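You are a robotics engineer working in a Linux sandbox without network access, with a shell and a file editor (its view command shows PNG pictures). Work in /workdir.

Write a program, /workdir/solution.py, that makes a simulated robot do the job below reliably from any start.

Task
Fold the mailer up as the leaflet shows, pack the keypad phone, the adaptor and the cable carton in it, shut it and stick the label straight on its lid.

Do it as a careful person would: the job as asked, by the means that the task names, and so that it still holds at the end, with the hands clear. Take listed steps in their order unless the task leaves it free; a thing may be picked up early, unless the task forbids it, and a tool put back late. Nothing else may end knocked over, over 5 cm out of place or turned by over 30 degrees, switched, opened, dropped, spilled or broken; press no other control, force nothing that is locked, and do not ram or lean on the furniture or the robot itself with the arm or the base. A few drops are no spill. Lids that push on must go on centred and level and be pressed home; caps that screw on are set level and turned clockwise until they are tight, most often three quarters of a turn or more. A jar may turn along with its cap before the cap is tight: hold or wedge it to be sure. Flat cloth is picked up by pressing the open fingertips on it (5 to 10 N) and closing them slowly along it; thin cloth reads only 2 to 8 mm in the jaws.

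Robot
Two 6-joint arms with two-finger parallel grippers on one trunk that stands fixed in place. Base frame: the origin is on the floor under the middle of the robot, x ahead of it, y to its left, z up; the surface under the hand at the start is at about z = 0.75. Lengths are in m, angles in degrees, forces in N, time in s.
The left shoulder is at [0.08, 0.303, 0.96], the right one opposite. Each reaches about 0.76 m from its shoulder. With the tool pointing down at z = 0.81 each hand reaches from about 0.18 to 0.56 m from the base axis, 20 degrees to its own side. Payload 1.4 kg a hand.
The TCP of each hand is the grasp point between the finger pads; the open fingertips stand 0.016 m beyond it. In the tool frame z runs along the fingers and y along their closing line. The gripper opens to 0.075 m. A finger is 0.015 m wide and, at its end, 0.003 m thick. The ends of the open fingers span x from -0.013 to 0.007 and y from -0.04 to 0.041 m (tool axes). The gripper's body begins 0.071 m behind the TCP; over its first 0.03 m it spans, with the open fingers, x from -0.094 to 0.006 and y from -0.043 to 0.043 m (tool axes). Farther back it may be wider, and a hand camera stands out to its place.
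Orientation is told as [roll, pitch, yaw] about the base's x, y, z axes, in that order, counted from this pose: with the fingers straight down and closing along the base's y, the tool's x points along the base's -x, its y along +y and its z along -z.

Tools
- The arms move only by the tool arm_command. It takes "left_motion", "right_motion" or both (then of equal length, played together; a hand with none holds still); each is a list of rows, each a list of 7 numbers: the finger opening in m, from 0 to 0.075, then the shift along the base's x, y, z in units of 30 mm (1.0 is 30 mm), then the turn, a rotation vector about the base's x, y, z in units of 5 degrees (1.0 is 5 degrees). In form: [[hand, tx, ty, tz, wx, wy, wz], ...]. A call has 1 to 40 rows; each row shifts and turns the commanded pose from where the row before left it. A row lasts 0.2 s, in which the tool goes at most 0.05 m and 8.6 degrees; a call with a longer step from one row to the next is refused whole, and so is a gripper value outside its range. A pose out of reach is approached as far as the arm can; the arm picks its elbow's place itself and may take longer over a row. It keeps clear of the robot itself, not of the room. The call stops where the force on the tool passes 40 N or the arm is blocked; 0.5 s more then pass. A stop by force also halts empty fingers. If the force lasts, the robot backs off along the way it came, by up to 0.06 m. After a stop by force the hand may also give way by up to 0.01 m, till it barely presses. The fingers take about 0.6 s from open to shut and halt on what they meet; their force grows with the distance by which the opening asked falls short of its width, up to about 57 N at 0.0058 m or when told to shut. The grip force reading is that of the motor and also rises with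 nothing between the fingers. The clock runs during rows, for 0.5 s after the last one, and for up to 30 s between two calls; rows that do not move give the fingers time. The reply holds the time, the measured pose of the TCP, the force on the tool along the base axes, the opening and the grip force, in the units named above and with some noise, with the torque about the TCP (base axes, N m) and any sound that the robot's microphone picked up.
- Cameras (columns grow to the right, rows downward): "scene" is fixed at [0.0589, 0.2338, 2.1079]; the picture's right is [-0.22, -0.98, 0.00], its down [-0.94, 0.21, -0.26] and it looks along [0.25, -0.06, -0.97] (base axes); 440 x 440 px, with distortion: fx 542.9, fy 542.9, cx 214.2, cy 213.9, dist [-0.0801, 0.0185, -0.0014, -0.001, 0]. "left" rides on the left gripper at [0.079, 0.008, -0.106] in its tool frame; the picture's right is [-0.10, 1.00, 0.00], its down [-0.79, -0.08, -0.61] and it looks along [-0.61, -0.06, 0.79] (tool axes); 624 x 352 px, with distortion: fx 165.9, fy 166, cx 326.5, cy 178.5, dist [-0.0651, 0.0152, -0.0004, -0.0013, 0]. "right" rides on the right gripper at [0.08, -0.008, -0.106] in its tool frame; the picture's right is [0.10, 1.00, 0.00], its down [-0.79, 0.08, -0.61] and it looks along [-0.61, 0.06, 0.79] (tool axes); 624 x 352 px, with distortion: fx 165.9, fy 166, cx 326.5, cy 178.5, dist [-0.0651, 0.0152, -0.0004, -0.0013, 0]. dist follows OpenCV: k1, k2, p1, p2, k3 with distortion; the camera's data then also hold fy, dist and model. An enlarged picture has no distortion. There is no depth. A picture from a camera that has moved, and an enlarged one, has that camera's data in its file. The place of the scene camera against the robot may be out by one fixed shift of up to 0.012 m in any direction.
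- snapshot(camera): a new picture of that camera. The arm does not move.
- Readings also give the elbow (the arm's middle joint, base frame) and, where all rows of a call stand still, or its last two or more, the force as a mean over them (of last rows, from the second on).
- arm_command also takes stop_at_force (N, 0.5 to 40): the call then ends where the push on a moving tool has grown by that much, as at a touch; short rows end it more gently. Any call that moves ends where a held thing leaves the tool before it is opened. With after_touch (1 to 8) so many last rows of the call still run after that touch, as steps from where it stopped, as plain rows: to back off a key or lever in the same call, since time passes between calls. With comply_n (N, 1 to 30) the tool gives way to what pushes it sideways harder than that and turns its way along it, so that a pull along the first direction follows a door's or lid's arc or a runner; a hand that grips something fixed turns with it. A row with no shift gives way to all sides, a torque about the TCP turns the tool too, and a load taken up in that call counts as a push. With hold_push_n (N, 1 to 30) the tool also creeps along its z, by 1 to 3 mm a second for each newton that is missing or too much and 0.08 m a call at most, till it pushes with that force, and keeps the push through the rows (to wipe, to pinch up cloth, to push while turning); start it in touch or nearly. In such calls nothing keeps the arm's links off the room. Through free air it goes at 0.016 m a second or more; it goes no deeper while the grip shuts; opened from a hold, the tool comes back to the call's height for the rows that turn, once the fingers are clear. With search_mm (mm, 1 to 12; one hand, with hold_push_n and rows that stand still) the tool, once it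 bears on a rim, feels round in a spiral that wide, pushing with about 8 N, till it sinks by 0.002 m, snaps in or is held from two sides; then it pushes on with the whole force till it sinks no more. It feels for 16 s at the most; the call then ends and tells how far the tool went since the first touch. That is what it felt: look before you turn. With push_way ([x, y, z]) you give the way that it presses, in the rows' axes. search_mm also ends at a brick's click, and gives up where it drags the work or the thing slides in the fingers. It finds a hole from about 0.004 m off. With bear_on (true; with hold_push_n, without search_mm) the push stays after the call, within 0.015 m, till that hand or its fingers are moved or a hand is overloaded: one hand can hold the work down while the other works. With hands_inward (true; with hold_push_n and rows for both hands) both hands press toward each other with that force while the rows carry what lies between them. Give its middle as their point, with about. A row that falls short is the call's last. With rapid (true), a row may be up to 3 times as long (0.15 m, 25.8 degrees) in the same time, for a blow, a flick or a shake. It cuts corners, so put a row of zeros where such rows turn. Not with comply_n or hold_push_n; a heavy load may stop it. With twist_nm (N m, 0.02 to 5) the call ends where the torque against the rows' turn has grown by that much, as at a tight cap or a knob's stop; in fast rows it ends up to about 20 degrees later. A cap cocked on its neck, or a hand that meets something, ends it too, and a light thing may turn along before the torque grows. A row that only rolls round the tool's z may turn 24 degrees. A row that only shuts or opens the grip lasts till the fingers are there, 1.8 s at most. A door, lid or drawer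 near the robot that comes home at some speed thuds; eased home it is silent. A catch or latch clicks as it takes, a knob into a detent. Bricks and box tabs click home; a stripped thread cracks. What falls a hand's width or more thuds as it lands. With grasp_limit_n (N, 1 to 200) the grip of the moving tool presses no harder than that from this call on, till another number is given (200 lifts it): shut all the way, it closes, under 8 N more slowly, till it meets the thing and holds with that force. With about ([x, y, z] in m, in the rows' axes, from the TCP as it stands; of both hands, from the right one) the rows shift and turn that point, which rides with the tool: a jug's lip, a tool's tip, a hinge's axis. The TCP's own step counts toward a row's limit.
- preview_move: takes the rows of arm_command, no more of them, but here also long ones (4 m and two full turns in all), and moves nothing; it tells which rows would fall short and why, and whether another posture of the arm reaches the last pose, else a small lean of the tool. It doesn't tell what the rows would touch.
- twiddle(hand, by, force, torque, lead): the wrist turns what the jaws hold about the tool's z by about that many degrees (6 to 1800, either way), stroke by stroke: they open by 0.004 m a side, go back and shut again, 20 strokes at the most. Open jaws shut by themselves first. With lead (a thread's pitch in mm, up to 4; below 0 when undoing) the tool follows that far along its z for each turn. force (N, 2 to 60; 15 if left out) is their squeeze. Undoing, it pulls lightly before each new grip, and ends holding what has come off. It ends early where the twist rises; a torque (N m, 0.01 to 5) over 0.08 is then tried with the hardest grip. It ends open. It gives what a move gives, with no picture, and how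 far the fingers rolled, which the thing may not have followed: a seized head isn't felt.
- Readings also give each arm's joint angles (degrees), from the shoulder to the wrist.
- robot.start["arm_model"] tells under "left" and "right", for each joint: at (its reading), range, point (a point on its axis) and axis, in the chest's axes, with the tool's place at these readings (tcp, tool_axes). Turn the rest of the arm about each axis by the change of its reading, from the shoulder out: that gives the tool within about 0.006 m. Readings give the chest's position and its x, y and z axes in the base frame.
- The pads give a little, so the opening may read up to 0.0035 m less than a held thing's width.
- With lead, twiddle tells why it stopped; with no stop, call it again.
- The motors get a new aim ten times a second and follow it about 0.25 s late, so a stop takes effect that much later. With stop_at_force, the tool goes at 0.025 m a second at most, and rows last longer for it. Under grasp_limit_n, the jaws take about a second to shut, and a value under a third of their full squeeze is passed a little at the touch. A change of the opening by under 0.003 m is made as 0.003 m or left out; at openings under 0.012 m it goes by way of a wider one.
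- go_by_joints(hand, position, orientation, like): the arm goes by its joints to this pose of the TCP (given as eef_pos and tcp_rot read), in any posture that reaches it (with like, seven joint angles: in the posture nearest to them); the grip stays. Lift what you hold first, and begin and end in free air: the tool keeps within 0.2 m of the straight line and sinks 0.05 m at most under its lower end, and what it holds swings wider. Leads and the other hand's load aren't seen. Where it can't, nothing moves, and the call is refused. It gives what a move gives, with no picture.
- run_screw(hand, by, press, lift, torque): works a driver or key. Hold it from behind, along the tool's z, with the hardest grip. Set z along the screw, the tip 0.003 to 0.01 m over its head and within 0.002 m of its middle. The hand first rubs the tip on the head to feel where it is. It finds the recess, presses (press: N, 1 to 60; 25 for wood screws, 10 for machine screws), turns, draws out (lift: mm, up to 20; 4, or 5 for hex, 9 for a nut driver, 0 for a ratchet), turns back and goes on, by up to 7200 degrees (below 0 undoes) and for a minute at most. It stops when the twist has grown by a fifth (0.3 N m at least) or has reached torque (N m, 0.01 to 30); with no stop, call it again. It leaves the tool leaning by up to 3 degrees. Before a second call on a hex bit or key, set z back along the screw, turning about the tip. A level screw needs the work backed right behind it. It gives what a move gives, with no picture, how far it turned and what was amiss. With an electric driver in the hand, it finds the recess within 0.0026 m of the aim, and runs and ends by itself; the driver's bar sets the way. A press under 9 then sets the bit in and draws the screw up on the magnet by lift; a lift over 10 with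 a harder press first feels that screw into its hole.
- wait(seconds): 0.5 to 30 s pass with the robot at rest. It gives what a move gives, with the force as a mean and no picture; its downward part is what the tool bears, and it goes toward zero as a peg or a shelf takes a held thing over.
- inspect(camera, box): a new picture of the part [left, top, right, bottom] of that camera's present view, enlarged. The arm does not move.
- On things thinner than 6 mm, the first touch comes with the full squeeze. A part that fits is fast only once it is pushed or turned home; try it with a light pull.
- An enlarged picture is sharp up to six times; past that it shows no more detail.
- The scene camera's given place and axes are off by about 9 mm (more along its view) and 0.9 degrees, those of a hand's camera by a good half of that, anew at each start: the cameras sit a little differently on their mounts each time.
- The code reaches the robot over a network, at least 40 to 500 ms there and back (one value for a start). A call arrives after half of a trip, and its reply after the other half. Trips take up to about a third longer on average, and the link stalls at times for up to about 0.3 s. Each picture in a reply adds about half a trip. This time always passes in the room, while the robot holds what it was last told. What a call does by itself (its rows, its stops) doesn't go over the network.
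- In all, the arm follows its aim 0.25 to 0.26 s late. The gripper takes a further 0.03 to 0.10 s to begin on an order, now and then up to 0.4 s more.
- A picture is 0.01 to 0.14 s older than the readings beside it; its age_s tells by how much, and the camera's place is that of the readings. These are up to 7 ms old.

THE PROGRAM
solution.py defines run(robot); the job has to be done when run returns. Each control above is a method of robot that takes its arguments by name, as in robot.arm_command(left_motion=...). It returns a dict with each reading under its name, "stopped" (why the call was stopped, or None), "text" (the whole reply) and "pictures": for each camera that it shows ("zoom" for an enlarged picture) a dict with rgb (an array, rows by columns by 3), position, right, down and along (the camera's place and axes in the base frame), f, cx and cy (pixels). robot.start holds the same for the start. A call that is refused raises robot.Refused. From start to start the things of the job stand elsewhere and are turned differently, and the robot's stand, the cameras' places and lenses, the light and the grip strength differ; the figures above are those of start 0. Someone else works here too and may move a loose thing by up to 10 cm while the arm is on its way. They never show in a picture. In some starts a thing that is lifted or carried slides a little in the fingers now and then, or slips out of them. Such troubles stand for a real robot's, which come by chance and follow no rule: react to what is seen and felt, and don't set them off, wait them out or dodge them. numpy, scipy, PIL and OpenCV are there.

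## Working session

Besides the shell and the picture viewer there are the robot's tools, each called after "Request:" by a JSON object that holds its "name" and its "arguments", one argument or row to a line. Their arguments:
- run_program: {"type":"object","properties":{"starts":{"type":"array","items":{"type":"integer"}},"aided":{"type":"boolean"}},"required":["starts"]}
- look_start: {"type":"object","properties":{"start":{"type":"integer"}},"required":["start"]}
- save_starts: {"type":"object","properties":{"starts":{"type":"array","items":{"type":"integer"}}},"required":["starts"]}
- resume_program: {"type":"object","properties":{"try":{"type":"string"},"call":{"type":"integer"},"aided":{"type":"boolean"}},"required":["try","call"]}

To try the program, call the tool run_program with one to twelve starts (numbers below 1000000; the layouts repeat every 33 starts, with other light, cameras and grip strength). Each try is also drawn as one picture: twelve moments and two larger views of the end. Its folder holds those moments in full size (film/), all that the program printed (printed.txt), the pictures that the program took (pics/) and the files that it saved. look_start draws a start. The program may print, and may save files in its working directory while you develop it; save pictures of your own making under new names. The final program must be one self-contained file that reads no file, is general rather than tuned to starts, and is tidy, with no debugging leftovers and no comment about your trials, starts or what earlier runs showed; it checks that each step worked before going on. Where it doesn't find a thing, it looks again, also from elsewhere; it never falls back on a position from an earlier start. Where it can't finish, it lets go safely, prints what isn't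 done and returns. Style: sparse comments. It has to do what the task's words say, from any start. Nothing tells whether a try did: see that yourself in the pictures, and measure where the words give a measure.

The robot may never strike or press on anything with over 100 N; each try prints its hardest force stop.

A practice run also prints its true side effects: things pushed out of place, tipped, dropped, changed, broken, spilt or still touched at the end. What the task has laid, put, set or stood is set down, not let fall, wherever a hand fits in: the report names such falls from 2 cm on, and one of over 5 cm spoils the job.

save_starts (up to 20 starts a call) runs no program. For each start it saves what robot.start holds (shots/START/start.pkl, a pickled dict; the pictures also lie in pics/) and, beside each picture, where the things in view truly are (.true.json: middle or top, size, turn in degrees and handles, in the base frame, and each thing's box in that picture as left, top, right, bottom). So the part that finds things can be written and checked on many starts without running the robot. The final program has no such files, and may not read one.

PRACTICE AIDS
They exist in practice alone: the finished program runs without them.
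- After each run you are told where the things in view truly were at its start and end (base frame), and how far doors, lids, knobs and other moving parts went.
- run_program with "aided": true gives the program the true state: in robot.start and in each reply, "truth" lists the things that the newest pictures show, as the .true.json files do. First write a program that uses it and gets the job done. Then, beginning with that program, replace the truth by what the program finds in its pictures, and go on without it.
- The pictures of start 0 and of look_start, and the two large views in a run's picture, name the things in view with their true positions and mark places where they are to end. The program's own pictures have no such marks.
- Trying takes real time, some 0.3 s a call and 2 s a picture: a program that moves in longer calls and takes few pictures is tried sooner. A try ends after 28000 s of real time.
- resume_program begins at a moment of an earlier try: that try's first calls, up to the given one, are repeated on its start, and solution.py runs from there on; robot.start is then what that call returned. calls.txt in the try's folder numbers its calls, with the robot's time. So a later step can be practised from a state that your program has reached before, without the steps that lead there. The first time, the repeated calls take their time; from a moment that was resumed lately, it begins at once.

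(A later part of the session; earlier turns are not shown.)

```bash
cd /workdir && cat src/f_shut.py src/g_pack.py
```

```text
class Shutter(Folder):
    def hold_front(self, hand):
        def at(z, w):
            return self.on_front(hand, 90, w, z, v=0.045, roll=48)

        self.rig.move(0.04, 7.5, **{hand: at(0.13, 0.026)})
        self.rig.follow(hand, [at(0.076, 0.026)], 0.02, 0)
        self.rig.move(0.012, **{hand: at(0.044, 0.026)})
        self.rig.move(0.012, rest=3, **{hand: at(0.044, 0)})
        self.rig.move(0.012, **{hand: at(0.044, 0).pushing(-17 * UP)})

    def on_tuck(self, fold, twist=0, w=0.022, v=0.068):
        """Fingers astride the tuck from the right; they bear on it when twisted by some 25 degrees."""
        R, t = Mailer(self.frame, self.mailer.folds | {"tuck": fold}).placements()["tuck"]
        p = self.frame.into(R @ vec(0.2505, -v, Mailer.CARD / 2 + twist / 10000) + t)
        return self.pose(p, lean("right", 0, 70, fold - 90 + twist), w, (0, 0, 0.004))

    def fold_tuck(self):
        move = self.rig.move
        move(0.04, 7.5, right=self.on_tuck(0, 15, 0.05, 0.14).shifted(0.02 * UP))
        self.rig.follow("right", [self.on_tuck(0, 15, 0.05, 0.105)], 0.02, 0)
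        move(0.015, right=[self.on_tuck(0, 15, 0.04), self.on_tuck(0, 25)])
        self.rig.follow("right", [self.on_tuck(a, 32) for a in (20, 42, 64, 85, 105, 122)], most=2, within=0.005)
        self.rig.relax("right")
        move(0.015, right=[self.on_tuck(a, 15) for a in (100, 80)] + [self.on_tuck(64, 0, 0.03)])
        move(0.03, right=self.on_tuck(64, 0, 0.03, 0.15).shifted(0.02 * UP))
        self.mailer.folds["tuck"] = 64

    def on_wing(self, hand, fold, out=0.038, behind=0.004, push=0.0, give=0.0):
        turn = lean(hand, 0, np.interp(fold, (60, 170), (55, 63)), 15, np.interp(fold, (20, 70, 140, 170), (22, 10, 45, 55)))
        pose = self.on_panel(f"{hand} wing", {f"{hand} wing": fold}, (0.168, SIDE[hand] * (0.0845 + out), -behind), turn)
        return pose.shifted(-give * self.frame.R[:, 0]).pushing(self.frame.R @ vec(-cos(fold), -SIDE[hand] * sin(fold), 0) * push)

    def fold_wing(self, hand):
        move = self.rig.move
        move(0.04, 7.5, **{hand: self.on_wing(hand, 0, 0.085, 0.02).shifted(0.03 * UP)})
        move(0.02, **{hand: self.on_wing(hand, 0, 0.04, 0.03)})
        sweep = ((15, 3, 0.014), (38, 3, 0.019), (65, 2, 0.015), (95, 1.5, 0.006), (125, 1.5, 0), (152, 1.5, 0), (175, 2, 0), (186, 3, 0))
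        self.rig.follow(hand, [self.on_wing(hand, a, push=f, give=g) for a, f, g in sweep], most=4, within=0.012, gate=0.012)
        self.rig.relax(hand)
        move(0.015, **{hand: [self.on_wing(hand, a) for a in (150, 125, 100, 75)] + [self.on_wing(hand, 70, behind=0.05)]})
        self.mailer.folds[f"{hand} wing"] = 92

    def on_corner(self, slope, tuck, w=0.043, reach=0.037, push=0.0):
        """The front fingertip on the tuck, the other towards the lid, which slopes up so much from its crease."""
        R, t = self.mailer.placements()["back"]
        hinge = self.frame.into(R @ vec(0.117, 0.01, Mailer.CARD / 2) + t)
        down_lid, flap = ry(slope)[:, 0], ry(slope + 180 - tuck)
        p = hinge - 0.1045 * down_lid + flap @ vec(reach, 0, -0.0015)
        return self.finger(p, lean("left", max(12, 55 - slope), 0, 90), w, (-1, 0, 0), push * down_lid)

    def shut_lid(self):
        move, rest = self.rig.move, self.mailer.folds["tuck"]
        slope = 180 - self.mailer.folds["back"] - self.mailer.folds["lid"]
        first = self.on_corner(slope, rest)
        move(0.04, 7.5, left=first.shifted(0.045 * UP))
        self.rig.follow("left", [first.shifted(0.008 * UP)], 0.02, 0)
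        way = ((86, 72, 1), (78, 88, 2), (68, 102, 3), (57, 112, 3), (46, 116, 3), (36, 116, 2), (27, 116, 2), (20, 114, 2))
        self.rig.follow("left", [self.on_corner(a, b, push=f) for a, b, f in way], most=3, within=0.004)

    def on_top(self, slope, pitch, w, push):
        """The rear fingertip on the lid."""
        R, t = self.mailer.placements()["back"]
        hinge = self.frame.into(R @ vec(0.117, 0.01, Mailer.CARD / 2) + t)
        p = hinge + ry(slope) @ vec(-0.068, 0, 0.0015)
        return self.finger(p, lean("left", pitch, 0, 90), w, (1, 0, 0), -push * ry(slope)[:, 2])

    def press_lid(self):
        way = ((19, 22, 0.047, 5), (15, 8, 0.056, 5), (8, 2, 0.056, 6), (0, 2, 0.056, 8))
        self.rig.relax("left")
        for pose in way:
            self.rig.move(0.006, left=self.on_top(*pose))
        self.rig.move(0.01, rest=2, left=self.on_top(-1, 2, 0.056, 16))
        self.let_go("left")


SHOULDER = vec(0.06, 0.3)
# where each thing goes in the tray: u, v, the height of what it lies on, and the heading of the hand
BERTHS = {"keypad phone": (0.002, 0, 0.003, -90), "adaptor": (0.007, -0.031, 0.02, 0), "cable carton": (0.007, 0.031, 0.02, 0)}


def turned(frame, turn, along=0.0):
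    return Frame(*frame.out((along, 0, 0))[:2], frame.yaw + turn)


class Packer(Shutter):
    def spot(self, thing, view, centre, radius):
        score, rough = thing.search(view, centre, radius)
        fine, frame = thing.refine(view, rough)
        return frame if max(score, fine) > 0.78 else None

    def locate(self, thing):
        """Looks for the thing where it was, then over the whole bench."""
        near = [(thing.frame.o, 0.16)] if thing.frame else []
        for centre, radius in near + [(vec(0.48, 0.28, BENCH), 0.3), (vec(0.48, -0.1, BENCH), 0.35)]:
            frame = self.spot(thing, self.eyes.overview(centre, radius), centre, radius)
            if frame:
                thing.frame = frame
                return
        raise Trouble(f"the {thing.name} is not to be seen")

    def astride(self, frame, tilt, w, z=0.0):
        return frame.pose((0, 0, z + 0.005), ry(-tilt), w)

    def room_for(self, pose, thing):
        """How near the hand comes to anything but this thing."""
        P = hand_cloud(pose.w) @ pose.R.T + pose.p
        walls = rim(self.mailer, pose.p)[0]
        gaps = [self.room.clearance(P), cKDTree(np.r_[walls[walls[:, 2] > BENCH + 0.012], np.zeros((1, 3))]).query(P)[0].min() - 0.004]
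        for other in self.things:
            if other is not thing:
                u0, u1, v0, v1 = other.box()
                u, v, z = other.frame.into(P).T
                gaps.append(np.max([u0 - u, u - u1, v0 - v, v - v1, z - other.height], 0).min())
        return min(gaps)

    def grasp_cost(self, thing, frame, tilt):
        """How awkward it is to take or set down the thing with the hand heading along this frame."""
        pose = self.astride(frame, tilt, min(OPEN, thing.width + 0.024))
        gap = self.room_for(pose, thing)
        if gap < 0.001 or not self.arm["left"].reaches(pose.shifted(0.075 * UP), pose.shifted(0.004 * pose.R[:, 2])):
            return np.inf
        return (max(0.012 - gap, 0) / 0.005) ** 2 + ((tilt - 30) / 14) ** 2

    def grasps(self, thing, frame, tilts=(-10, 0, 10, 20, 27, 33, 39, 44)):
        found = [(self.grasp_cost(thing, turned(frame, turn), tilt), turn, tilt) for turn in (0, 180) for tilt in tilts]
        return sorted(g for g in found if g[0] < np.inf)

    def packing_grasps(self, thing, frame):
        return self.grasps(thing, frame, (27, 33, 39, 44) if BERTHS[thing.name][3] == 0 else (5, 15, 27, 33, 39, 44))

    def swing(self, frames, tilt, w, z):
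        """Poses from over one frame to over the next, with the wrist turned the way that it can go."""
        way = []
        for a, b in zip(frames, frames[1:]):
            bearings = [np.degrees(np.arctan2(*(f.o[:2] - SHOULDER)[::-1])) for f in (a, b)]
            yaws = [bearing + wrap(f.yaw - bearing) for f, bearing in zip((a, b), bearings)]
            way += [self.astride(Frame(*(a.o + s * (b.o - a.o))[:2], np.interp(s, (0, 1), yaws)), tilt, w, z) for s in (0, 0.5, 1)]
        return way

    def approach(self, thing, turn, tilt):
        frame, w = turned(thing.frame, turn), min(OPEN, thing.width + 0.024)
        return self.swing([Frame(*PARK["left"][:2], 30), frame], tilt, w, 0.13)[1:] + [self.astride(frame, tilt, w, z) for z in (0.065, 0.03, 0)]

    def feasible(self, thing, grasps):
        return [g for g in grasps[:6] if self.rig.previews("left", self.approach(thing, *g[1:]))]

    def holds(self, thing):
        return -0.008 < self.arm["left"].reading.w - thing.width < 0.005

    def pick(self, thing, turn, tilt):
        """Takes the thing, unless the hand's camera shows that it is not where it was."""
        move = self.rig.move
        *swing, high, low, down = self.approach(thing, turn, tilt)
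        move(0.04, 7.5, left=swing)
        move(0.02, left=high)
        if thing.doubts < 2 and not thing.in_place(self.eyes.look("left")):
            thing.doubts += 1
            return False
        thing.doubts = 0
        self.rig.follow("left", [low], 0.015, 1)
        arrived = move(0.01, left=down)
        self.rig.relax("left")
        if arrived and self.arm["left"].lag[2] > -0.009:
            move(1, rest=5, options={"grasp_limit_n": 24}, left=down.opened(0))
            if self.holds(thing):
                move(0.02, left=high.opened(0))
                return self.holds(thing)
        move(1, rest=2, left=down.shifted(0.002 * UP))
        move(0.015, left=high)
        return False

    def set_down(self, thing, frames, tilt, high, low):
        move = self.rig.move
        move(0.03, 7.5, left=self.swing(frames, tilt, 0, high))
        if not self.holds(thing):
            return False
        self.rig.follow("left", [self.astride(frames[-1], tilt, 0, high - 0.015)], 0.015, 1)
        move(0.012, left=self.astride(frames[-1], tilt, 0, low - 0.003))
        self.rig.relax("left")
        held = self.holds(thing)
        move(1, rest=2, left=self.astride(frames[-1], tilt, thing.width + 0.009, low - 0.001))
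        move(0.015, left=self.astride(frames[-1], tilt, thing.width + 0.009, high))
        return held

    def withdraw(self):
        self.rig.move(0.03, options={"grasp_limit_n": 200}, left=self.arm["left"].aim.shifted(0.04 * UP))
        self.park("left")

    def shift(self, thing, needed):
        """Moves the thing to a free place from which it can be packed."""
        others = [t for t in self.things if t is not thing]
        grasps = self.feasible(thing, self.grasps(thing, thing.frame))
        if not grasps:
            return self.draw(thing)
        plans = []
        for cost, place in self.room.spots(thing, needed, others):
            if plans and cost > min(plans)[0]:
                break
            if self.packing_grasps(thing, place):
                plans += [(cost + (c + self.grasp_cost(thing, place, tilt)) / 3, turn, tilt, *place.o[:2], place.yaw) for c, turn, tilt in grasps[:3]]
                plans = [p for p in plans if p[0] < np.inf]
        if not plans:
            raise Trouble(f"there is no free place for the {thing.name}")
        _, turn, tilt, *place = min(plans)
        done = self.pick(thing, turn, tilt) and self.set_down(thing, [turned(thing.frame, turn), Frame(*place)], tilt, 0.06, 0)
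        if done:
            thing.frame = turned(Frame(*place), turn)
        self.withdraw()
        return done

    def draw(self, thing):
        """Slides the thing under a fingertip to where it can be taken."""
        start, near = thing.frame, np.minimum(self.room.low, self.room.around(*(t for t in self.things if t is not thing)))
        shifts = np.moveaxis(np.mgrid[-0.16:0.161:0.02, -0.16:0.161:0.02], 0, 2).reshape(-1, 2)
        lengths = np.linalg.norm(shifts, axis=1)
        cost = 10 * lengths + sum(self.room.crowding(near, np.c_[start.o[:2] + s * shifts, np.full(len(shifts), start.yaw)], [thing.box()], 0.012)
                                  for s in (0.25, 0.5, 0.75, 1))
        for k in cost.argsort()[:120]:
            ends = [Frame(*(start.o[:2] + s * shifts[k]), start.yaw) for s in (1, 0.8)]
            if lengths[k] < 0.03 or not all(self.grasps(thing, end, (20, 33, 39)) for end in ends):
                continue
            for pitch, yaw in ((30, 0), (42, 0), (15, 0), (0, 0), (42, 90), (52, 90), (60, 90), (0, 90), (-15, 90), (-15, 0), (-28, 90)):
                turn = rz(np.degrees(np.arctan2(*(start.o[:2] - SHOULDER)[::-1])) - start.yaw) @ lean("left", pitch, 0, yaw)
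                first = start.pose((0, 0, thing.height + 0.002), turn, 0)
                last, pull = first.shifted(ends[0].o - start.o), 2.5 * unit(ends[0].o - start.o)
                way = [first.shifted(0.12 * UP - 0.06 * first.R[:, 2]), first.shifted(0.05 * UP), first.shifted(0.01 * first.R[:, 2]), last]
                if self.arm["left"].reaches(*way[1:]) and min(self.room_for(p, thing) for p in (first, last)) > 0.003 and self.rig.previews("left", way):
                    self.rig.move(0.04, 7.5, left=way[:2])
                    self.rig.follow("left", [first.shifted(0.012 * UP)], 0.015, 1)
                    self.rig.move(0.01, left=[first, first.pushing(-4 * UP), first.pushing(pull - 4 * UP), last.pushing(pull - 4 * UP), last.pushing(-3 * UP)])
                    self.let_go("left", 0.06 * UP)
                    self.withdraw()
                    thing.frame = ends[0]
                    return False
        raise Trouble(f"the {thing.name} is out of reach")

    def in_tray(self, thing):
        return (abs(self.frame.into(thing.frame.o)[:2]) < (0.05, 0.085)).all()

    def pack(self, thing):
        u, v, z, heading = BERTHS[thing.name]
        for _ in range(7):
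            self.locate(thing)
            if self.in_tray(thing):
                break
            grasps = self.feasible(thing, self.packing_grasps(thing, thing.frame))
            if not grasps:
                self.shift(thing, self.room.needed({"pack": self.frame.place}, []))
                continue
            _, turn, tilt = grasps[0]
            berth = turned(Frame(*self.frame.out((u, v, 0))[:2], self.frame.yaw + heading), 0, -cos(turn) * thing.pins / 2)
            beside = Frame(*self.frame.out((u - 0.01, 0.2, 0))[:2], berth.yaw / 2)
            done = self.pick(thing, turn, tilt) and self.set_down(thing, [turned(thing.frame, turn), beside, berth], tilt, 0.09, z)
            if abs(self.frame.into(self.arm["left"].aim.p)[1]) < 0.12:
                self.rig.move(0.03, 7.5, left=self.astride(beside, tilt, OPEN, 0.11))
            self.withdraw()
            if done:
                break
        else:
            raise Trouble(f"the {thing.name} could not be packed")
        self.things.remove(thing)
```

```bash
cd /workdir && cat src/h_label.py src/z_run.py
```

```text
LID = 0.0665


class Labeller(Packer):
    def on_label(self, frame, z, w=0.0, back=0.0, left=0.0, tip=0.0, pitch=58):
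        """The right fingers on the near right corner of a label that lies at this height."""
        p = (0.014 - LABEL[0] / 2 - back, 0.007 - LABEL[1] / 2 + left, z)
        return frame.pose(p, rx(-tip) @ lean("right", pitch, 38, -90), w)

    def find_label(self):
        for centre, radius in ((vec(0.5, -0.27, BENCH), 0.28), (vec(0.5, 0, BENCH), 0.5)):
            view = self.eyes.overview(centre, radius)
            score, rough = search_label(view, centre, radius)
            if score > 0.7:
                self.label = fit_label(view, rough, FEEDER_HEIGHT, vec(0.01, 0.01, 1e-4, 1e-4, 1e-4, 0.1), (8, 4, 3))[0]
                return
        raise Trouble("the label is not to be seen")

    def pinch_label(self):
        """Takes the label by its corner, where it stands out from the feeder; gives the height at which it did."""
        move, follow, label = self.rig.move, self.rig.follow, self.label
        move(0.04, 7.5, right=self.on_label(label, FEEDER_HEIGHT + 0.07, 0.03, 0.05, -0.01))
        move(0.02, right=self.on_label(label, FEEDER_HEIGHT + 0.045, 0.03, 0.035, -0.01))
        label, z, share = fit_label(self.eyes.look("right", (236, 60, 436, 220)), label, FEEDER_HEIGHT,
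                                    vec(0.015, 0.015, 0.015, 0.03, 0.03, 0.08), (40, 24, 12, 6, 3))
        if share < 0.7:
            return None
        self.label = label
        follow("right", [self.on_label(label, z + 0.008, 0.03, 0.03, -0.01)], 0.02, 0)
        follow("right", [self.on_label(label, z + 0.002, 0.028)], 0.01, 1)
        move(0.005, rest=3, right=self.on_label(label, z + 0.002))
        self.rig.relax("right")
        return z

    def peel_label(self, z):
        way = ((0.01, 0, 0, 0), (0.022, -0.003, 0.003, 5), (0.036, -0.006, 0.008, 10), (0.05, -0.008, 0.014, 14),
               (0.065, -0.01, 0.02, 14), (0.08, -0.01, 0.026, 10), (0.1, 0, 0.03, 0))
        for up, back, left, tip in way:
            moved = self.rig.move(0.008, right=self.on_label(self.label, z + up, 0, back, left, tip))
            if not moved or np.linalg.norm(self.arm["right"].lag) > 0.025:
                return False
        return True

    def lay_label(self, place):
        move = self.rig.move
        move(0.03, right=[self.on_label(place, 0.16), self.on_label(place, LID + 0.052, 0, -0.008, 0, -8)])
        way = ((0.04, -0.01, -8), (0.03, -0.009, -7), (0.02, -0.005, -4), (0.01, -0.0015, 0))
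        move(0.006, right=[self.on_label(place, LID + z, 0, back, 0, tip) for z, back, tip in way])
        self.rig.follow("right", [self.on_label(place, LID + 0.004)], 0.006, 0)

    def on_patch(self, place, u, v, over=0.0, force=0.0):
        """The left fingertip on the label."""
        return place.pose((u, v, LID + over), lean("left", 8, 22, 90), 0, (0.006, 0, TIP), -force * UP)

    def dab(self, place, spots):
        path = []
        for u, v in spots:
            above, on = self.on_patch(place, u, v, 0.007), self.on_patch(place, u, v, force=5)
            path += [above, on, on, above]
        return self.rig.move(0.02, left=path)

    def press_label(self, held, place):
        move = self.rig.move
        move(0.04, 7.5, left=self.on_patch(place, 0.013, 0.036, 0.08))
        self.rig.follow("left", [self.on_patch(place, 0.013, 0.036, 0.008)], 0.02, 0)
        self.dab(place, [(0.013, 0.036), (0, 0.018), (0.013, 0)])
        move(0.01, left=[self.on_patch(place, 0, 0, 0.007), self.on_patch(place, 0, 0, force=8)])
        move(0.006, rest=1, right=self.on_label(held, LID + 0.014, 0.016, -0.006))
        move(0.006, right=[self.on_label(held, LID + 0.014, 0.016, back, left) for back, left in ((0.004, -0.006), (0.012, -0.014), (0.025, -0.03))])
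        move(0.03, right=self.on_label(held, LID + 0.06, 0.016, 0.04, -0.06))
        self.park("right")
        for v in range(2, -3, -1):
            self.dab(place, [(0.0128 * u * (-1) ** v, 0.018 * v) for u in range(-2, 3)])
        self.let_go("left")
        self.park("left")


class Worker(Labeller):
    def learn_cameras(self, places, frame=None):
        """Calibrates on the flat blank; again, if the blank was moved meanwhile."""
        errors = [self.arm[h].errors for h in HANDS] + [self.eyes.scene_error]
        for _ in range(3):
            self.calibrate(frame or self.frame, places)
            fitted = self.frame
            self.find_blank()
            if fitted.near(self.frame, 0.006, 2):
                self.mailer.frame = fitted
                return
            self.arm["left"].errors, self.arm["right"].errors, self.eyes.scene_error = errors
            self.find_blank()
        raise Trouble("the cameras could not be calibrated")

    def survey(self):
        self.park(*HANDS)
        self.find_blank()
        self.learn_cameras(ROUGH, Frame(*np.clip(self.frame.out(MIDDLE / 2)[:2], (0.38, -0.04), (0.43, 0.04)), 0))
        self.find_label()
        for thing in self.things:
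            self.locate(thing)
        self.room = Room(self.eyes.look("scene"), self.mailer, self.things, self.label)

    def make_room(self):
        _, self.plan, way, in_way = self.room.plan(self.frame, self.things)
        needed = self.room.needed(self.plan, way)
        for thing in in_way:
            for _ in range(7):
                self.locate(thing)
                if self.shift(thing, needed):
                    break
            else:
                raise Trouble(f"the {thing.name} could not be moved aside")

    def place_blank(self):
        goal = self.plan["flat"]
        for attempt in range(14):
            self.find_blank()
            if (abs(wrap(self.frame.place - goal)) < vec(0.007, 0.012, 3) * (1 + attempt / 8)).all():
                return self.learn_cameras(FINE)
            way = self.room.way(self.frame, goal, self.things)
            turns = abs(wrap(way[:, 2] - self.frame.yaw))
            for most in (58, 42, 27, 12):
                part = way[:max(2, np.argmax(turns > most))] if turns.max() > most else way
                if self.drag([Frame(*f) for f in part[:1:-3][::-1]] or [Frame(*part[-1])]):
                    break
        raise Trouble("the blank could not be slid into place")

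    def go_to(self, hand, stage):
        self.carry(hand, Frame(*self.plan[stage]))

    def fold_ends(self):
        for attempt in range(8):
            lifted = self.pry_front()
            self.track()
            if (lifted or attempt % 2) and self.crack_back():
                break
        else:
            raise Trouble("the front wall could not be lifted")
        self.raise_back()
        self.park(*HANDS)
        self.track("front", "back", "lid")

    def fold_left_ears(self):
        self.take_front("right")
        self.go_to("right", "ears")
        self.track("back")
        self.fold_ear("left", "back", True)
        self.fold_ear("left", "front")
        self.park("left")
        self.track("back")
        for _ in range(3):
            self.stand_back()
            self.track("back")
            if self.mailer.folds["back"] > 72:
                break
        else:
            raise Trouble("the back wall does not stand")
        self.stand_front("right", 87)
        self.clamp_ears("left")
        self.release("right")

    def fold_right_ears(self):
        self.fold_ear("right", "back")
        self.fold_ear("right", "front")
        self.take_ears("right")
        self.release("left")

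    def fold_left_side(self):
        self.go_to("right", "left")
        self.raise_side("left")
        self.roll_side("left")
        self.release("right")
        self.park("right")

    def fold_right_side(self):
        self.go_to("left", "right")
        self.raise_side("right")
        self.roll_side("right")
        self.release("right")
        self.park("right")
        self.go_to("left", "pack")
        self.release("left")
        self.park("left")
        self.mailer.folds |= {"front": 89, "back": 88, "lid": 0}
        self.track()

    def pack_all(self):
        for thing in list(self.things):
            self.pack(thing)
        self.track()

    def fold_flaps(self):
        self.hold_front("left")
        self.go_to("left", "shut")
        self.fold_tuck()
        self.fold_wing("right")
        self.park("right")
        self.release("left", 0.026)
        self.park("left")
        self.track()
        self.hold_front("right")
        self.fold_wing("left")
        self.park("left")
        self.release("right", 0.026)
        self.park("right")
        self.track("tuck")

    def shut(self):
        self.shut_lid()
        self.press_lid()
        self.park("left")
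        self.mailer.folds |= {"back": 90, "lid": 90, "tuck": 90, "left wing": 90, "right wing": 90}
        self.track()

    def stick_label(self):
        self.find_label()
        z = self.pinch_label()
        if z is None or not self.peel_label(z):
            raise Trouble("the label could not be taken")
        held = Frame(*self.frame.out((-0.007, -0.005, 0))[:2], self.frame.yaw)
        self.lay_label(held)
        self.press_label(held, turned(held, 0, 0.007))

    def stand_clear(self):
        """Lets go of whatever the hands hold, without dropping it, and takes them away."""
        for hand, arm in self.arm.items():
            self.rig.relax(hand)
            if arm.actual.p[2] < BENCH + 0.2:
                arm.aim = arm.actual.opened(arm.aim.w)
                self.release(hand, min(OPEN, arm.reading.w + 0.025))
            self.park(hand)

    def steps(self):
        return (self.survey, self.make_room, self.place_blank, self.fold_ends, self.fold_left_ears, self.fold_right_ears,
                self.fold_left_side, self.fold_right_side, self.pack_all, self.fold_flaps, self.shut, self.stick_label)


def run(robot):
    job = Worker(robot)
    try:
        for step in job.steps():
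            step()
    except Trouble as trouble:
        print("Not done:", trouble)
```

```bash
cd /workdir && cat src/c_eyes.py src/c_map.py src/c_room.py
```

```text
def about(view_pivot, pivot, axes):
    """The shifts and turns about one pivot that unit moves along and about these axes make at another."""
    return np.block([[axes, np.cross(axes.T, view_pivot - pivot).T], [np.zeros((3, 3)), axes]])


class Eyes:
    """The three cameras, with what has been learnt of their errors and those of the arms."""

    SCENE_SPREAD = vec(0.008, 0.008, 0.012, 0.015, 0.015, 0.015)
    FINGER_TIPS = np.array([(0.006, -0.039, TIP), (0.006, 0.039, TIP)])

    def __init__(self, rig):
        self.rig = rig
        self.scene_error = np.zeros(6)
        self.scene = View(rig.robot.start["pictures"]["scene"])
        self.tones = {camera: View(picture).tone() for camera, picture in rig.robot.start["pictures"].items()}

    def take(self, camera, box=None):
        """A picture as the robot gives it, with the state of the arm that carries the camera."""
        if box is None:
            picture = self.rig.robot.snapshot(camera=camera)["pictures"][camera]
        else:
            picture = self.rig.robot.inspect(camera=camera, box=[int(b) for b in box])["pictures"]["zoom"]
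        view, arm = View(picture, self.tones[camera]), self.rig.arm.get(camera)
        return camera, view, arm and arm.reading, arm and arm.error_terms(arm.q)

    def placed(self, shot):
        camera, view, tool, terms = shot
        if camera == "scene":
            return view.moved(self.scene_error, view.o)
        errors = self.rig.arm[camera].errors
        mount = np.r_[tool.R @ errors[-6:-3], tool.R @ errors[-3:]]
        return view.moved(mount, view.o).moved(terms @ errors[:-6], tool.p)

    def look(self, camera, box=None):
        return self.placed(self.take(camera, box))

    def scene_box(self, centre, radius):
        view = self.scene.moved(self.scene_error, self.scene.o)
        half = min(radius * view.f[0] / ((centre - view.o) @ view.R[:, 2]), view.size.min() / 2 - 1)
        middle = np.clip(view.project(centre), half, view.size - 1 - half)
        return [*(middle - half), *(middle + half)]

    def overview(self, centre, radius):
        return self.look("scene", self.scene_box(centre, radius))

    def finger_tips(self, shots):
        """The pixels of the two open fingertips: the peaks of what stays dark in all these pictures."""
        _, view, tool, _ = shots[0]
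        light, found = np.max([shot[1].rgb[..., 0] for shot in shots], 0).astype(float), []
        expected = view.project(tool.p + self.FINGER_TIPS @ tool.R.T)
        mm = np.linalg.norm(expected[0] - expected[1]) / 78
        for x, y in expected:
            left, top = int(x - 14 * mm), int(y - 14 * mm)
            patch = cv2.GaussianBlur(light[top:int(y + 22 * mm), left:int(x + 14 * mm)], (0, 0), 0.8)
            dark = patch < 0.55 * np.median(patch[:int(6 * mm)])
            count, labels, stats, _ = cv2.connectedComponentsWithStats(dark.astype(np.uint8))
            if count < 2:
                return None
            ys, xs = np.nonzero(labels == 1 + stats[1:, cv2.CC_STAT_AREA].argmax())
            found.append((left + xs[ys < ys.min() + mm].mean(), top + ys.min() - 0.5))
        shift = np.array(found) - expected
        return np.array(found) if (abs(shift[0] - shift[1]) < (7 * mm, 2.5 * mm)).all() else None

    def calibrate(self, shots, tips, mailer):
        """Fits the errors of arms and cameras, and the blank's place, to pictures of the flat blank."""
        n = len(Arm.MEAN)
        part = {"left": slice(0, n), "right": slice(n, 2 * n), "scene": slice(2 * n, 2 * n + 6)}
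        spread = np.r_[Arm.SPREAD, Arm.SPREAD, self.SCENE_SPREAD, 0.1, 0.1, 0.5]
        mean = np.r_[Arm.MEAN, Arm.MEAN, np.zeros(9)]
        sightings = [self.first_sight(shot, mailer) for shot in shots]
        for _ in range(3):
            now = np.r_[self.rig.arm["left"].errors, self.rig.arm["right"].errors, self.scene_error, 0, 0, 0]
            blocks = []
            for shot, (seen, pivot, covariance) in ((a, b) for a, b in zip(shots, sightings) if b):
                camera, view, tool, terms = shot
                placed, frame, A = self.placed(shot), mailer.frame, np.zeros((6, len(now)))
                turn = frame.R @ seen.R @ placed.R.T
                y = np.r_[frame.out(seen.o) - pivot - turn @ (placed.o - pivot), logm(turn)]
                A[:, -3:] = -about(pivot, frame.o, np.eye(3))[:, [0, 1, 5]]
                if camera == "scene":
                    A[:, part[camera]] = about(pivot, placed.o, np.eye(3))
                else:
                    A[:, part[camera]] = np.c_[terms, about(pivot, placed.o, tool.R)]
                root = np.linalg.inv(np.linalg.cholesky(covariance + np.diag([0.0008] * 3 + [0.003] * 3) ** 2))
                blocks.append((root @ A, root @ y))
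            for shot, px in tips:
                camera, view, tool, _ = shot
                errors, A = self.rig.arm[camera].errors[-6:], np.zeros((4, len(now)))

                def shown(e):
                    mounted = view.moved(np.r_[tool.R @ e[:3], tool.R @ e[3:]], view.o)
                    return mounted.project(tool.p + self.FINGER_TIPS @ tool.R.T).ravel() / (0.003 * view.f[0])

                A[:, part[camera].stop - 6:part[camera].stop] = np.transpose(
                    [(shown(errors + d) - shown(errors)) / 1e-5 for d in 1e-5 * np.eye(6)])
                blocks.append((A, px.ravel() / (0.003 * view.f[0]) - shown(errors)))
            weights = np.ones(len(blocks))
            for _ in range(4):
                step = np.linalg.lstsq(np.vstack([np.diag(1 / spread)] + [w * A for w, (A, _) in zip(weights, blocks)]),
                                       np.concatenate([(mean - now) / spread] + [w * y for w, (_, y) in zip(weights, blocks)]),
                                       rcond=None)[0]
                misfit = np.array([np.mean((A @ step - y) ** 2) for A, y in blocks])
                weights = 1 / np.sqrt(1 + misfit / 4)
            for hand in HANDS:
                self.rig.arm[hand].errors = (now + step)[part[hand]]
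            self.scene_error = (now + step)[part["scene"]]
            mailer = mailer.varied(step[-3:])
        return mailer, misfit

    def first_sight(self, shot, mailer):
        """The camera's pose in the blank's frame, as this picture alone gives it."""
        camera, _, tool, _ = shot
        view = self.placed(shot)
        pivot = mailer.frame.o if camera == "scene" else tool.p
        score, near = search_blank(view, mailer.frame)
        x, covariance, share = fit_outline(lambda x: ([view.moved(x, pivot)], near),
                                           vec(0.02, 0.02, 0.02, 0.1, 0.1, 0.1), (16, 12, 8, 5, 3, 3))
        if share < 0.3:
            return None
        seen = view.moved(x, pivot)
        seen.o, seen.R = near.frame.into(seen.o), near.frame.R.T @ seen.R
        return seen, pivot, covariance


def corners_of(u0, u1, v0, v1, z=0.0):
    return np.array([(u0, v0, z), (u1, v0, z), (u1, v1, z), (u0, v1, z)])


def oblong(length, width, grow=0.0):
    return -length / 2 - grow, length / 2 + grow, -width / 2 - grow, width / 2 + grow


class Map:
    """A picture laid out flat at some height over the bench, with its colours sorted."""

    def __init__(self, view, centre, radius, cell, z=0.0):
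        steps = cell * np.arange(-int(radius / cell), int(radius / cell) + 1)
        self.x, self.y = np.meshgrid(centre[0] + steps, centre[1] + steps, indexing="ij")
        px = view.project(np.dstack([self.x, self.y, np.full_like(self.x, BENCH + z)]))
        hue = view.sample(view.hue, px)
        self.cell, self.seen = cell, view.shows(px)
        self.light = view.sample(view.log, px)[..., 1]
        self.warm = ramp(hue[..., 1] - hue[..., 0], 0.26, 0.44) * self.seen
        self.green = ramp(hue[..., 0], 0.05, 0.13) * ramp(hue.sum(2), -0.12, -0.02) * self.seen
        self.red = cv2.blur(hue[..., 0] + 0.48 * hue[..., 1], (3, 3)) < -0.035
        self.wood = (hue[..., 1] - hue[..., 0] > 0.56) & self.seen
        self.cold = (1 - self.warm) * self.seen
        self.plain = self.cold * (1 - self.green)
        self.white = self.plain * ramp(self.light, -0.05, 0.15)
        self.dark = self.plain * ramp(self.light, -0.15, -0.4)

    def cells(self, P):
        return (np.asarray(P)[..., :2] - (self.x[0, 0], self.y[0, 0])) / self.cell

    def painted(self, *polygons):
        mask = np.zeros(self.x.shape, np.uint8)
        for corners in polygons:
            cv2.fillPoly(mask, [np.round(self.cells(corners)[:, ::-1] * 8).astype(np.int32)], 1, shift=3)
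        return mask > 0

    def mean(self, layer, frame, box):
        return layer[self.painted(frame.out(corners_of(*box)))].mean()

    def match(self, parts, yaws):
        """The frame in which these (layer, box, box to leave out) fit best, and their mean fit."""
        n = int(max(np.hypot(*corners_of(*box)[:, :2].T).max() for _, box, _ in parts) / self.cell) + 1
        grid, best = self.cell * np.moveaxis(np.mgrid[-n:n + 1, -n:n + 1], 0, 2), (-1.0,)
        for yaw in yaws:
            u, v = np.moveaxis(grid @ rz(yaw)[:2, :2], 2, 0)

            def inside(u0, u1, v0, v1):
                return ramp(np.min([u - u0, u1 - u, v - v0, v1 - v], 0), -self.cell / 2, self.cell / 2)

            score = 0
            for layer, box, hole in parts:
                kernel = inside(*box) - (inside(*hole) if hole else 0)
                score += cv2.filter2D(layer.astype(np.float32), -1, kernel / kernel.sum(), borderType=cv2.BORDER_CONSTANT)
            peak = np.unravel_index(score.argmax(), score.shape)
            best = max(best, (score[peak] / len(parts), self.x[peak], self.y[peak], yaw))
        return best[0], Frame(*best[1:])


class Thing:
    """One of the things to pack: its body's size, its colour, and how far pins stand out at one end."""

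    def __init__(self, name, length, width, height, colour, pins=0.0):
        self.name, self.length, self.width, self.height, self.colour, self.pins = name, length, width, height, colour, pins
        self.frame, self.doubts = None, 0

    def box(self, grow=0.0):
        u0, u1, v0, v1 = oblong(self.length, self.width, grow)
        return u0, u1 + self.pins, v0, v1

    def fingers(self):
        return oblong(0.04, self.width + 0.044)

    def match(self, top, yaws, colour=None):
        body = oblong(self.length, self.width)
        return top.match([(getattr(top, colour or self.colour), body, None), (top.warm, oblong(self.length, self.width, 0.014), body)], yaws)

    def search(self, view, centre, radius):
        return self.match(Map(view, centre, radius, 0.004, self.height / 2), range(-90, 90, 10))

    def in_place(self, view):
        score, frame = self.match(Map(view, self.frame.o, 0.11, 0.003, self.height / 2), self.frame.yaw + np.arange(-24, 25, 6), "cold")
        return score > 0.72 and frame.near(self.frame, 0.022, 15)

    def refine(self, view, rough):
        top = Map(view, rough.o, 0.09, 0.0015, self.height / 2)
        score, frame = self.match(top, rough.yaw + np.arange(-12, 13, 2))
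        ends = [Frame(*frame.o[:2], frame.yaw + turn) for turn in (0, 180)]
        beyond = (self.length / 2 + 0.008, self.length / 2 + 0.018, -0.013, 0.013)
        return score, min(ends, key=lambda f: top.mean(top.warm, f, beyond))


def things_to_pack():
    return [Thing("keypad phone", 0.108, 0.047, 0.017, "plain"), Thing("adaptor", 0.052, 0.038, 0.023, "white", 0.02),
            Thing("cable carton", 0.064, 0.042, 0.018, "green")]


LABEL = (0.064, 0.09)
FEEDER_HEIGHT = 0.075
FEEDER = (-0.032, 0.112, -0.061, 0.061)


def search_label(view, centre, radius):
    """The white label with its dark feeder behind it."""
    top, sheet = Map(view, centre, radius, 0.004, FEEDER_HEIGHT), oblong(*LABEL)
    paper = cv2.morphologyEx(top.white, cv2.MORPH_CLOSE, np.ones((3, 3), np.uint8))
    return top.match([(paper, sheet, None), (top.dark, (0.036, 0.1, -0.055, 0.055), None),
                      (1 - paper, oblong(*LABEL, 0.012), sheet)], range(-90, 91, 6))


def fit_label(view, frame, z, spread, reaches):
    """Fits the label's edges; gives its frame, its height, and the share of its edges that was found."""
    corners = corners_of(*oblong(*LABEL))
    s = np.linspace(0.06, 0.94, 16)[:, None]
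    edge = np.concatenate([a + s * (b - a) for a, b in zip(corners, np.roll(corners, -1, 0))])
    way = np.repeat(np.roll(corners, -1, 0) - corners, len(s), 0) / 100
    whiteness = view.log[..., 2]

    def shown(x, P=edge):
        return view.project(frame.out(P @ expm(x[3:]).T + x[:3] + (0, 0, z)))

    x = np.zeros(6)
    for reach in reaches:
        px = shown(x)
        normal = (shown(x, edge + way) - px)[:, ::-1] * (-1, 1)
        normal *= np.sign(((px - px.mean(0)) * normal).sum(1))[:, None] / np.linalg.norm(normal, axis=1)[:, None]
        steps = np.arange(-reach - 2, reach + 2.1, 0.5)
        line = np.exp(view.sample(whiteness, px[:, None] + normal[:, None] * steps[:, None]))
        paper = np.percentile(line[:, :len(steps) // 2], 85)
        drop = (np.minimum(line[:, :-8], paper) - line[:, 8:]) / paper
        strong = (drop > 0.6 * drop.max(1, keepdims=True)) & (drop > 0.15)
        last = drop.shape[1] - 1 - strong[:, ::-1].argmax(1)
        near = strong & (np.arange(drop.shape[1]) > last[:, None] - 10)
        found = near.any(1)
        offset = (near * drop) @ steps[4:-4] / np.maximum((near * drop).sum(1), 1e-6)
        seen = px + normal * offset[:, None]

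        def misses(x):
            return np.r_[((shown(x) - seen) * normal).sum(1) * found, 2 * x / spread]

        x = least_squares(misses, x, x_scale=spread, loss="cauchy", f_scale=max(1.0, reach / 6)).x
    share = (found & (abs(misses(x)[:-6]) < 1.5)).mean()
    return Frame(*frame.out(x[:3])[:2], frame.yaw + np.degrees(x[5])), z + x[2], share


BLANK = ((-0.117, 0.117, -0.142, 0.142), (-0.056, 0.056, -0.231, 0.231), (0.117, 0.278, -0.08, 0.08),
         (0.125, 0.21, -0.139, 0.139))
MIDDLE = vec(0.05, 0, 0)


def outline_points(boxes, spacing=0.012):
    rings = [corners_of(*box)[:, :2] for box in boxes]
    return np.concatenate([np.linspace(a, b, int(np.linalg.norm(b - a) / spacing) + 1, False)
                           for ring in rings for a, b in zip(ring, np.roll(ring, -1, 0))])


@functools.cache
def hand_cloud(w):
    """Points on the fingers, the gripper and its camera, in the tool frame."""
    rings = [(corners_of(x, 0.006, *sorted((s * w / 2, s * (w / 2 + t)))), z) for s in (1, -1)
             for z, x, t in ((TIP, -0.005, 0.003), (0.004, -0.016, 0.006), (-0.009, -0.028, 0.009), (-0.034, -0.055, 0.017))]
    rings += [(corners_of(-0.094, 0.006, -0.045, 0.045), z) for z in (-0.06, -0.083)]
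    rings += [(corners_of(-0.075, 0.1, -0.025, 0.025), z) for z in (-0.1, -0.135)]
    rings += [(corners_of(-0.08, 0, -0.045, 0.045), z) for z in (-0.17, -0.21)]
    return np.concatenate([np.linspace(a, b, int(np.linalg.norm(b - a) / 0.008) + 1, False) + (0, 0, z)
                           for ring, z in rings for a, b in zip(ring, np.roll(ring, -1, 0))])


class Stage:
    """A part of the work: where the arms can do it, and the room that it takes on the bench and above.

    Each row of reach holds a heading and the least and most x and y; front must stay on the bench.
    """

    def __init__(self, reach, best, low, tall, front):
        self.low, self.tall, self.front = low, tall, front
        reach, frames = np.array(reach, float), []
        for yaw in np.arange(reach[0, 0], reach[-1, 0] + 1, 5):
            x0, x1, y0, y1 = (np.interp(yaw, reach[:, 0], column) for column in reach.T[1:])
            frames += [(x, y, yaw) for x in np.arange(np.ceil(x0 * 200), x1 * 200 + 0.1) / 200
                       for y in np.arange(np.ceil(y0 * 100), y1 * 100 + 0.1) / 100]
        self.frames = np.array(frames)
        self.unease = (((self.frames - best) / (0.06, 0.12, 30)) ** 2).sum(1)


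STAGES = {
    "flat": Stage(((0, 0.37, 0.415, -0.01, 0.05), (10, 0.37, 0.43, -0.03, 0.09), (20, 0.365, 0.41, -0.01, 0.09)), (0.405, 0.02, 3),
                  BLANK + ((-0.165, -0.11, -0.08, 0.1), (0.15, 0.2, 0.1, 0.165), (0.06, 0.115, 0.2, 0.235)),
                  ((-0.03, 0.09, -0.255, -0.2), (0, 0.25, 0.14, 0.295)), (-0.062, 0.09)),
    "ears": Stage(((0, 0.385, 0.43, -0.04, 0.05), (10, 0.4, 0.44, -0.04, 0.11)), (0.41, 0.02, 3),
                  (BLANK[1], (-0.125, 0.095, -0.15, 0.175)),
                  ((-0.14, 0.05, -0.295, 0.295), (0.05, 0.085, -0.23, 0.23), (0.085, 0.185, 0.1, 0.29)), (-0.056, 0.05)),
    "left": Stage(((-5, 0.385, 0.44, -0.09, 0.1), (0, 0.385, 0.44, -0.09, 0.12), (10, 0.395, 0.44, -0.09, 0.12)), (0.41, 0.02, 0),
                  (BLANK[1], (-0.06, 0.06, 0.2, 0.255), (-0.135, -0.1, 0.295, 0.325)), ((-0.16, 0.055, 0.2, 0.365),), (-0.056, 0.05)),
    "right": Stage(((0, 0.385, 0.44, -0.06, 0.18), (10, 0.39, 0.44, -0.06, 0.18)), (0.41, 0.02, 0),
                   ((-0.06, 0.06, -0.255, 0.13),), ((-0.16, 0.055, -0.375, -0.2),), (-0.056, 0.05)),
    "pack": Stage(((0, 0.385, 0.43, -0.05, 0.1), (10, 0.385, 0.43, -0.05, 0.1)), (0.41, -0.02, 3),
                  ((-0.06, 0.06, -0.1, 0.13),), ((0.04, 0.08, -0.14, 0.14), (-0.06, 0.06, -0.14, 0.2)), (-0.056, 0.05)),
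    "shut": Stage(((5, 0.37, 0.415, 0.06, 0.12), (10, 0.37, 0.415, 0.06, 0.12)), (0.39, 0.075, 7),
                  ((-0.06, 0.06, -0.1, 0.1),), ((-0.11, 0, -0.25, 0.25),), (-0.056, 0.05)),
}


class Room:
    """The distances from what stands on the bench, and the plans that keep the work clear of it."""

    def __init__(self, view, mailer, things, label):
        top = self.top = Map(view, (0.5, 0.04), 0.6, 0.005)
        blank = top.painted(*mailer.polygons().values())
        feeder = top.painted(label.out(corners_of(*FEEDER)))
        known = top.painted(*(t.frame.out(corners_of(*t.box(0.015))) for t in things))
        share = (top.wood | blank | known | feeder)[:, abs(top.y[0] - 0.05) < 0.35].mean(1)
        self.edge = top.x[(share < 0.4) & (top.x[:, 0] < 0.4), 0].max() + 0.003
        known |= cv2.dilate(blank.astype(np.uint8), np.ones((5, 5), np.uint8)) > 0
        clutter = (~top.wood & ~known & (top.x > self.edge + 0.012)).astype(np.uint8)
        _, labels, stats, _ = cv2.connectedComponentsWithStats(clutter)
        clutter &= stats[labels, cv2.CC_STAT_AREA] > 12
        self.tall = self.distances((cv2.morphologyEx(clutter, cv2.MORPH_OPEN, np.ones((6, 6), np.uint8)) > 0) | feeder)
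        plinths = top.red & (self.tall < 0.035) & (self.distances(feeder) > 0.05) & ~known
        self.low = self.distances((clutter > 0) | feeder | plinths)

    def distances(self, mask):
        mask[0, 0] = True
        return ((distance_transform_edt(~mask) - distance_transform_edt(mask)) * self.top.cell).astype(np.float32)

    def around(self, *things):
        return self.distances(self.top.painted(*(t.frame.out(corners_of(*t.box())) for t in things)))

    def read(self, field, P):
        i, j = np.moveaxis(self.top.cells(P).astype(np.float32), 2, 0)
        return cv2.remap(field, j, i, cv2.INTER_LINEAR, borderMode=cv2.BORDER_REPLICATE)

    def clearance(self, P):
        return min(np.maximum(self.read(field, P[None]), P[:, 2] - BENCH - height).min()
                   for field, height in ((self.low, 0.016), (self.tall, 0.2)))

    @staticmethod
    def spread(frames, points):
        c, s = cos(frames[:, 2:]), sin(frames[:, 2:])
        u, v = np.atleast_2d(points).T
        return np.dstack([frames[:, :1] + c * u - s * v, frames[:, 1:2] + s * u + c * v])

    def gap(self, field, frames, boxes):
        """For each frame, how near these boxes come to what the field measures."""
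        return self.read(field, self.spread(frames, outline_points(boxes))).min(1)

    def crowding(self, field, frames, boxes, margin=0.022):
        return (np.maximum(margin - self.gap(field, frames, boxes), 0) / 0.012) ** 2

    def covering(self, field, frames, boxes, thing):
        inside = np.zeros(len(frames), bool)
        d = thing.frame.o[:2] - frames[:, :2]
        c, s = cos(frames[:, 2]), sin(frames[:, 2])
        u, v = c * d[:, 0] + s * d[:, 1], c * d[:, 1] - s * d[:, 0]
        for u0, u1, v0, v1 in boxes:
            inside |= (u0 < u) & (u < u1) & (v0 < v) & (v < v1)
        return inside | (self.gap(field, frames, boxes) < 0.014)

    def plan(self, start, things):
        """A frame for each stage, a way for the blank to the first, and the things that must give way."""
        fields, own, hits = [self.around(t) for t in things], [], []
        for stage in STAGES.values():
            over = self.edge - self.spread(stage.frames, stage.front)[:, 0, 0]
            own.append(stage.unease + (np.maximum(over, 0) / 0.008) ** 2 + self.crowding(self.low, stage.frames, stage.low)
                       + self.crowding(self.tall, stage.frames, stage.tall))
            hits.append(np.array([self.covering(f, stage.frames, stage.low, t) for f, t in zip(fields, things)]))
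        hits[-1][:] = False
        lattice = Lattice(self, start, fields, things)
        best = (np.inf,)
        for stay in map(np.array, itertools.product((1, 0), repeat=len(things))):
            costs = [c + 30 * stay @ h for c, h in zip(own, hits)]
            for k, stage in reversed(list(enumerate(STAGES.values()))[:-1]):
                costs[k] = costs[k] + (self.carrying(stage.frames, list(STAGES.values())[k + 1].frames) + costs[k + 1]).min(1)
            frames, cost = [], costs[0].min() + 2.5 * (1 - stay).sum()
            for stage, c in zip(STAGES.values(), costs):
                frames.append(stage.frames[(c + (self.carrying(frames[-1][None], stage.frames)[0] if frames else 0)).argmin()])
            effort, way = lattice.way(frames[0], stay)
            if cost + effort < best[0]:
                best = cost + effort, dict(zip(STAGES, frames)), way, [t for t, s in zip(things, stay) if not s]
        return best

    def way(self, start, goal, things):
        return Lattice(self, start, [self.around(t) for t in things], things).way(goal, np.ones(len(things)))[1]

    def needed(self, frames, way):
        """The distance from the part of the bench that this plan needs."""
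        rings = [Frame(*f).out(corners_of(*box)) for f in way for box in BLANK]
        rings += [Frame(*f).out(corners_of(*box)) for name, f in frames.items() if name != "shut" for box in STAGES[name].low]
        return self.distances(self.top.painted(*rings))

    def spots(self, thing, needed, others):
        """Places for a thing, the best first: clear of the work, with room for the fingers."""
        frames = np.moveaxis(np.mgrid[0.27:0.68:0.01, 0.04:0.5:0.01, -90:90:15], 0, 3).reshape(-1, 3)
        frames = frames[self.gap(np.minimum(needed, self.low), frames, [(0, 0.002, 0, 0.002)]) > 0.02]
        body, fingers = [oblong(thing.length + 2 * thing.pins, thing.width)], [thing.fingers()]
        near = np.minimum(self.around(*others), self.low)
        over = self.edge + 0.015 - self.spread(frames, outline_points(body))[..., 0].min(1)
        cost = (self.crowding(needed, frames, body, 0.025) + 8 * self.crowding(near, frames, body + fingers, 0.016)
                + self.crowding(self.tall, frames, [(-0.13, 0.06, -0.06, 0.06)], 0.01) + (np.maximum(over, 0) / 0.01) ** 2
                + (((frames - (0.45, 0.3, -10)) / (0.3, 0.4, 150)) ** 2).sum(1))
        for other in others:
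            cost += self.crowding(self.distances(self.top.painted(other.frame.out(corners_of(*other.fingers())))), frames, body, 0.012)
        return [(cost[k], Frame(*frames[k])) for k in cost.argsort()[:400]]

    @staticmethod
    def carrying(a, b):
        far = np.linalg.norm((a[:, None] - b) / (0.2, 0.3, 40), axis=2)
        return far + 0.3 * (far > 1e-6)


class Lattice:
    """The places and headings through which the flat blank can be slid."""

    STEP = vec(0.01, 0.015, 7.5)

    def __init__(self, room, start, fields, things):
        self.origin = vec(*start.out(MIDDLE)[:2], start.yaw)
        low = np.minimum(np.ceil(((max(0.33, room.edge + 0.07), -0.15) - self.origin[:2]) / self.STEP[:2]), 0)
        high = np.maximum(np.floor(((0.54, 0.18) - self.origin[:2]) / self.STEP[:2]), 0)
        cells = np.moveaxis(np.mgrid[low[0]:high[0] + 1, low[1]:high[1] + 1, -28:29], 0, 3).reshape(-1, 3)
        self.middles = self.origin + cells * self.STEP
        self.frames = np.c_[room.spread(self.middles, -MIDDLE[:2])[:, 0], self.middles[:, 2]]
        self.crowding = np.concatenate([room.crowding(room.low, f, BLANK, 0.018) for f in np.array_split(self.frames, 4)])
        self.hits = np.array([np.concatenate([room.covering(field, f, BLANK, t) for f in np.array_split(self.frames, 4)])
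                              for field, t in zip(fields, things)])
        self.first = abs(cells).sum(1).argmin()
        self.hits &= abs(cells).max(1) > 1
        self.pairs = cKDTree(cells).query_pairs(1.8, output_type="ndarray").T
        self.lengths = np.linalg.norm((cells[self.pairs[0]] - cells[self.pairs[1]]) * self.STEP * (1, 1, 0.002), axis=1)

    def way(self, goal, stay):
        toll = 1 + 3 * self.crowding + 300 * stay @ self.hits
        graph = csr_matrix((self.lengths * toll[self.pairs].mean(0), self.pairs), (len(toll),) * 2)
        effort, before = dijkstra(graph, False, self.first, True)
        off = self.frames - goal
        off[:, 2] = wrap(off[:, 2])
        node = (effort + 1000 * np.linalg.norm(off * (1, 1, 0.002), axis=1)).argmin()
        way, total = [self.frames[node] - off[node]], effort[node]
        while before[node] >= 0:
            node = before[node]
            way.append(self.frames[node])
        return 4 * total, np.array(way[::-1])
```

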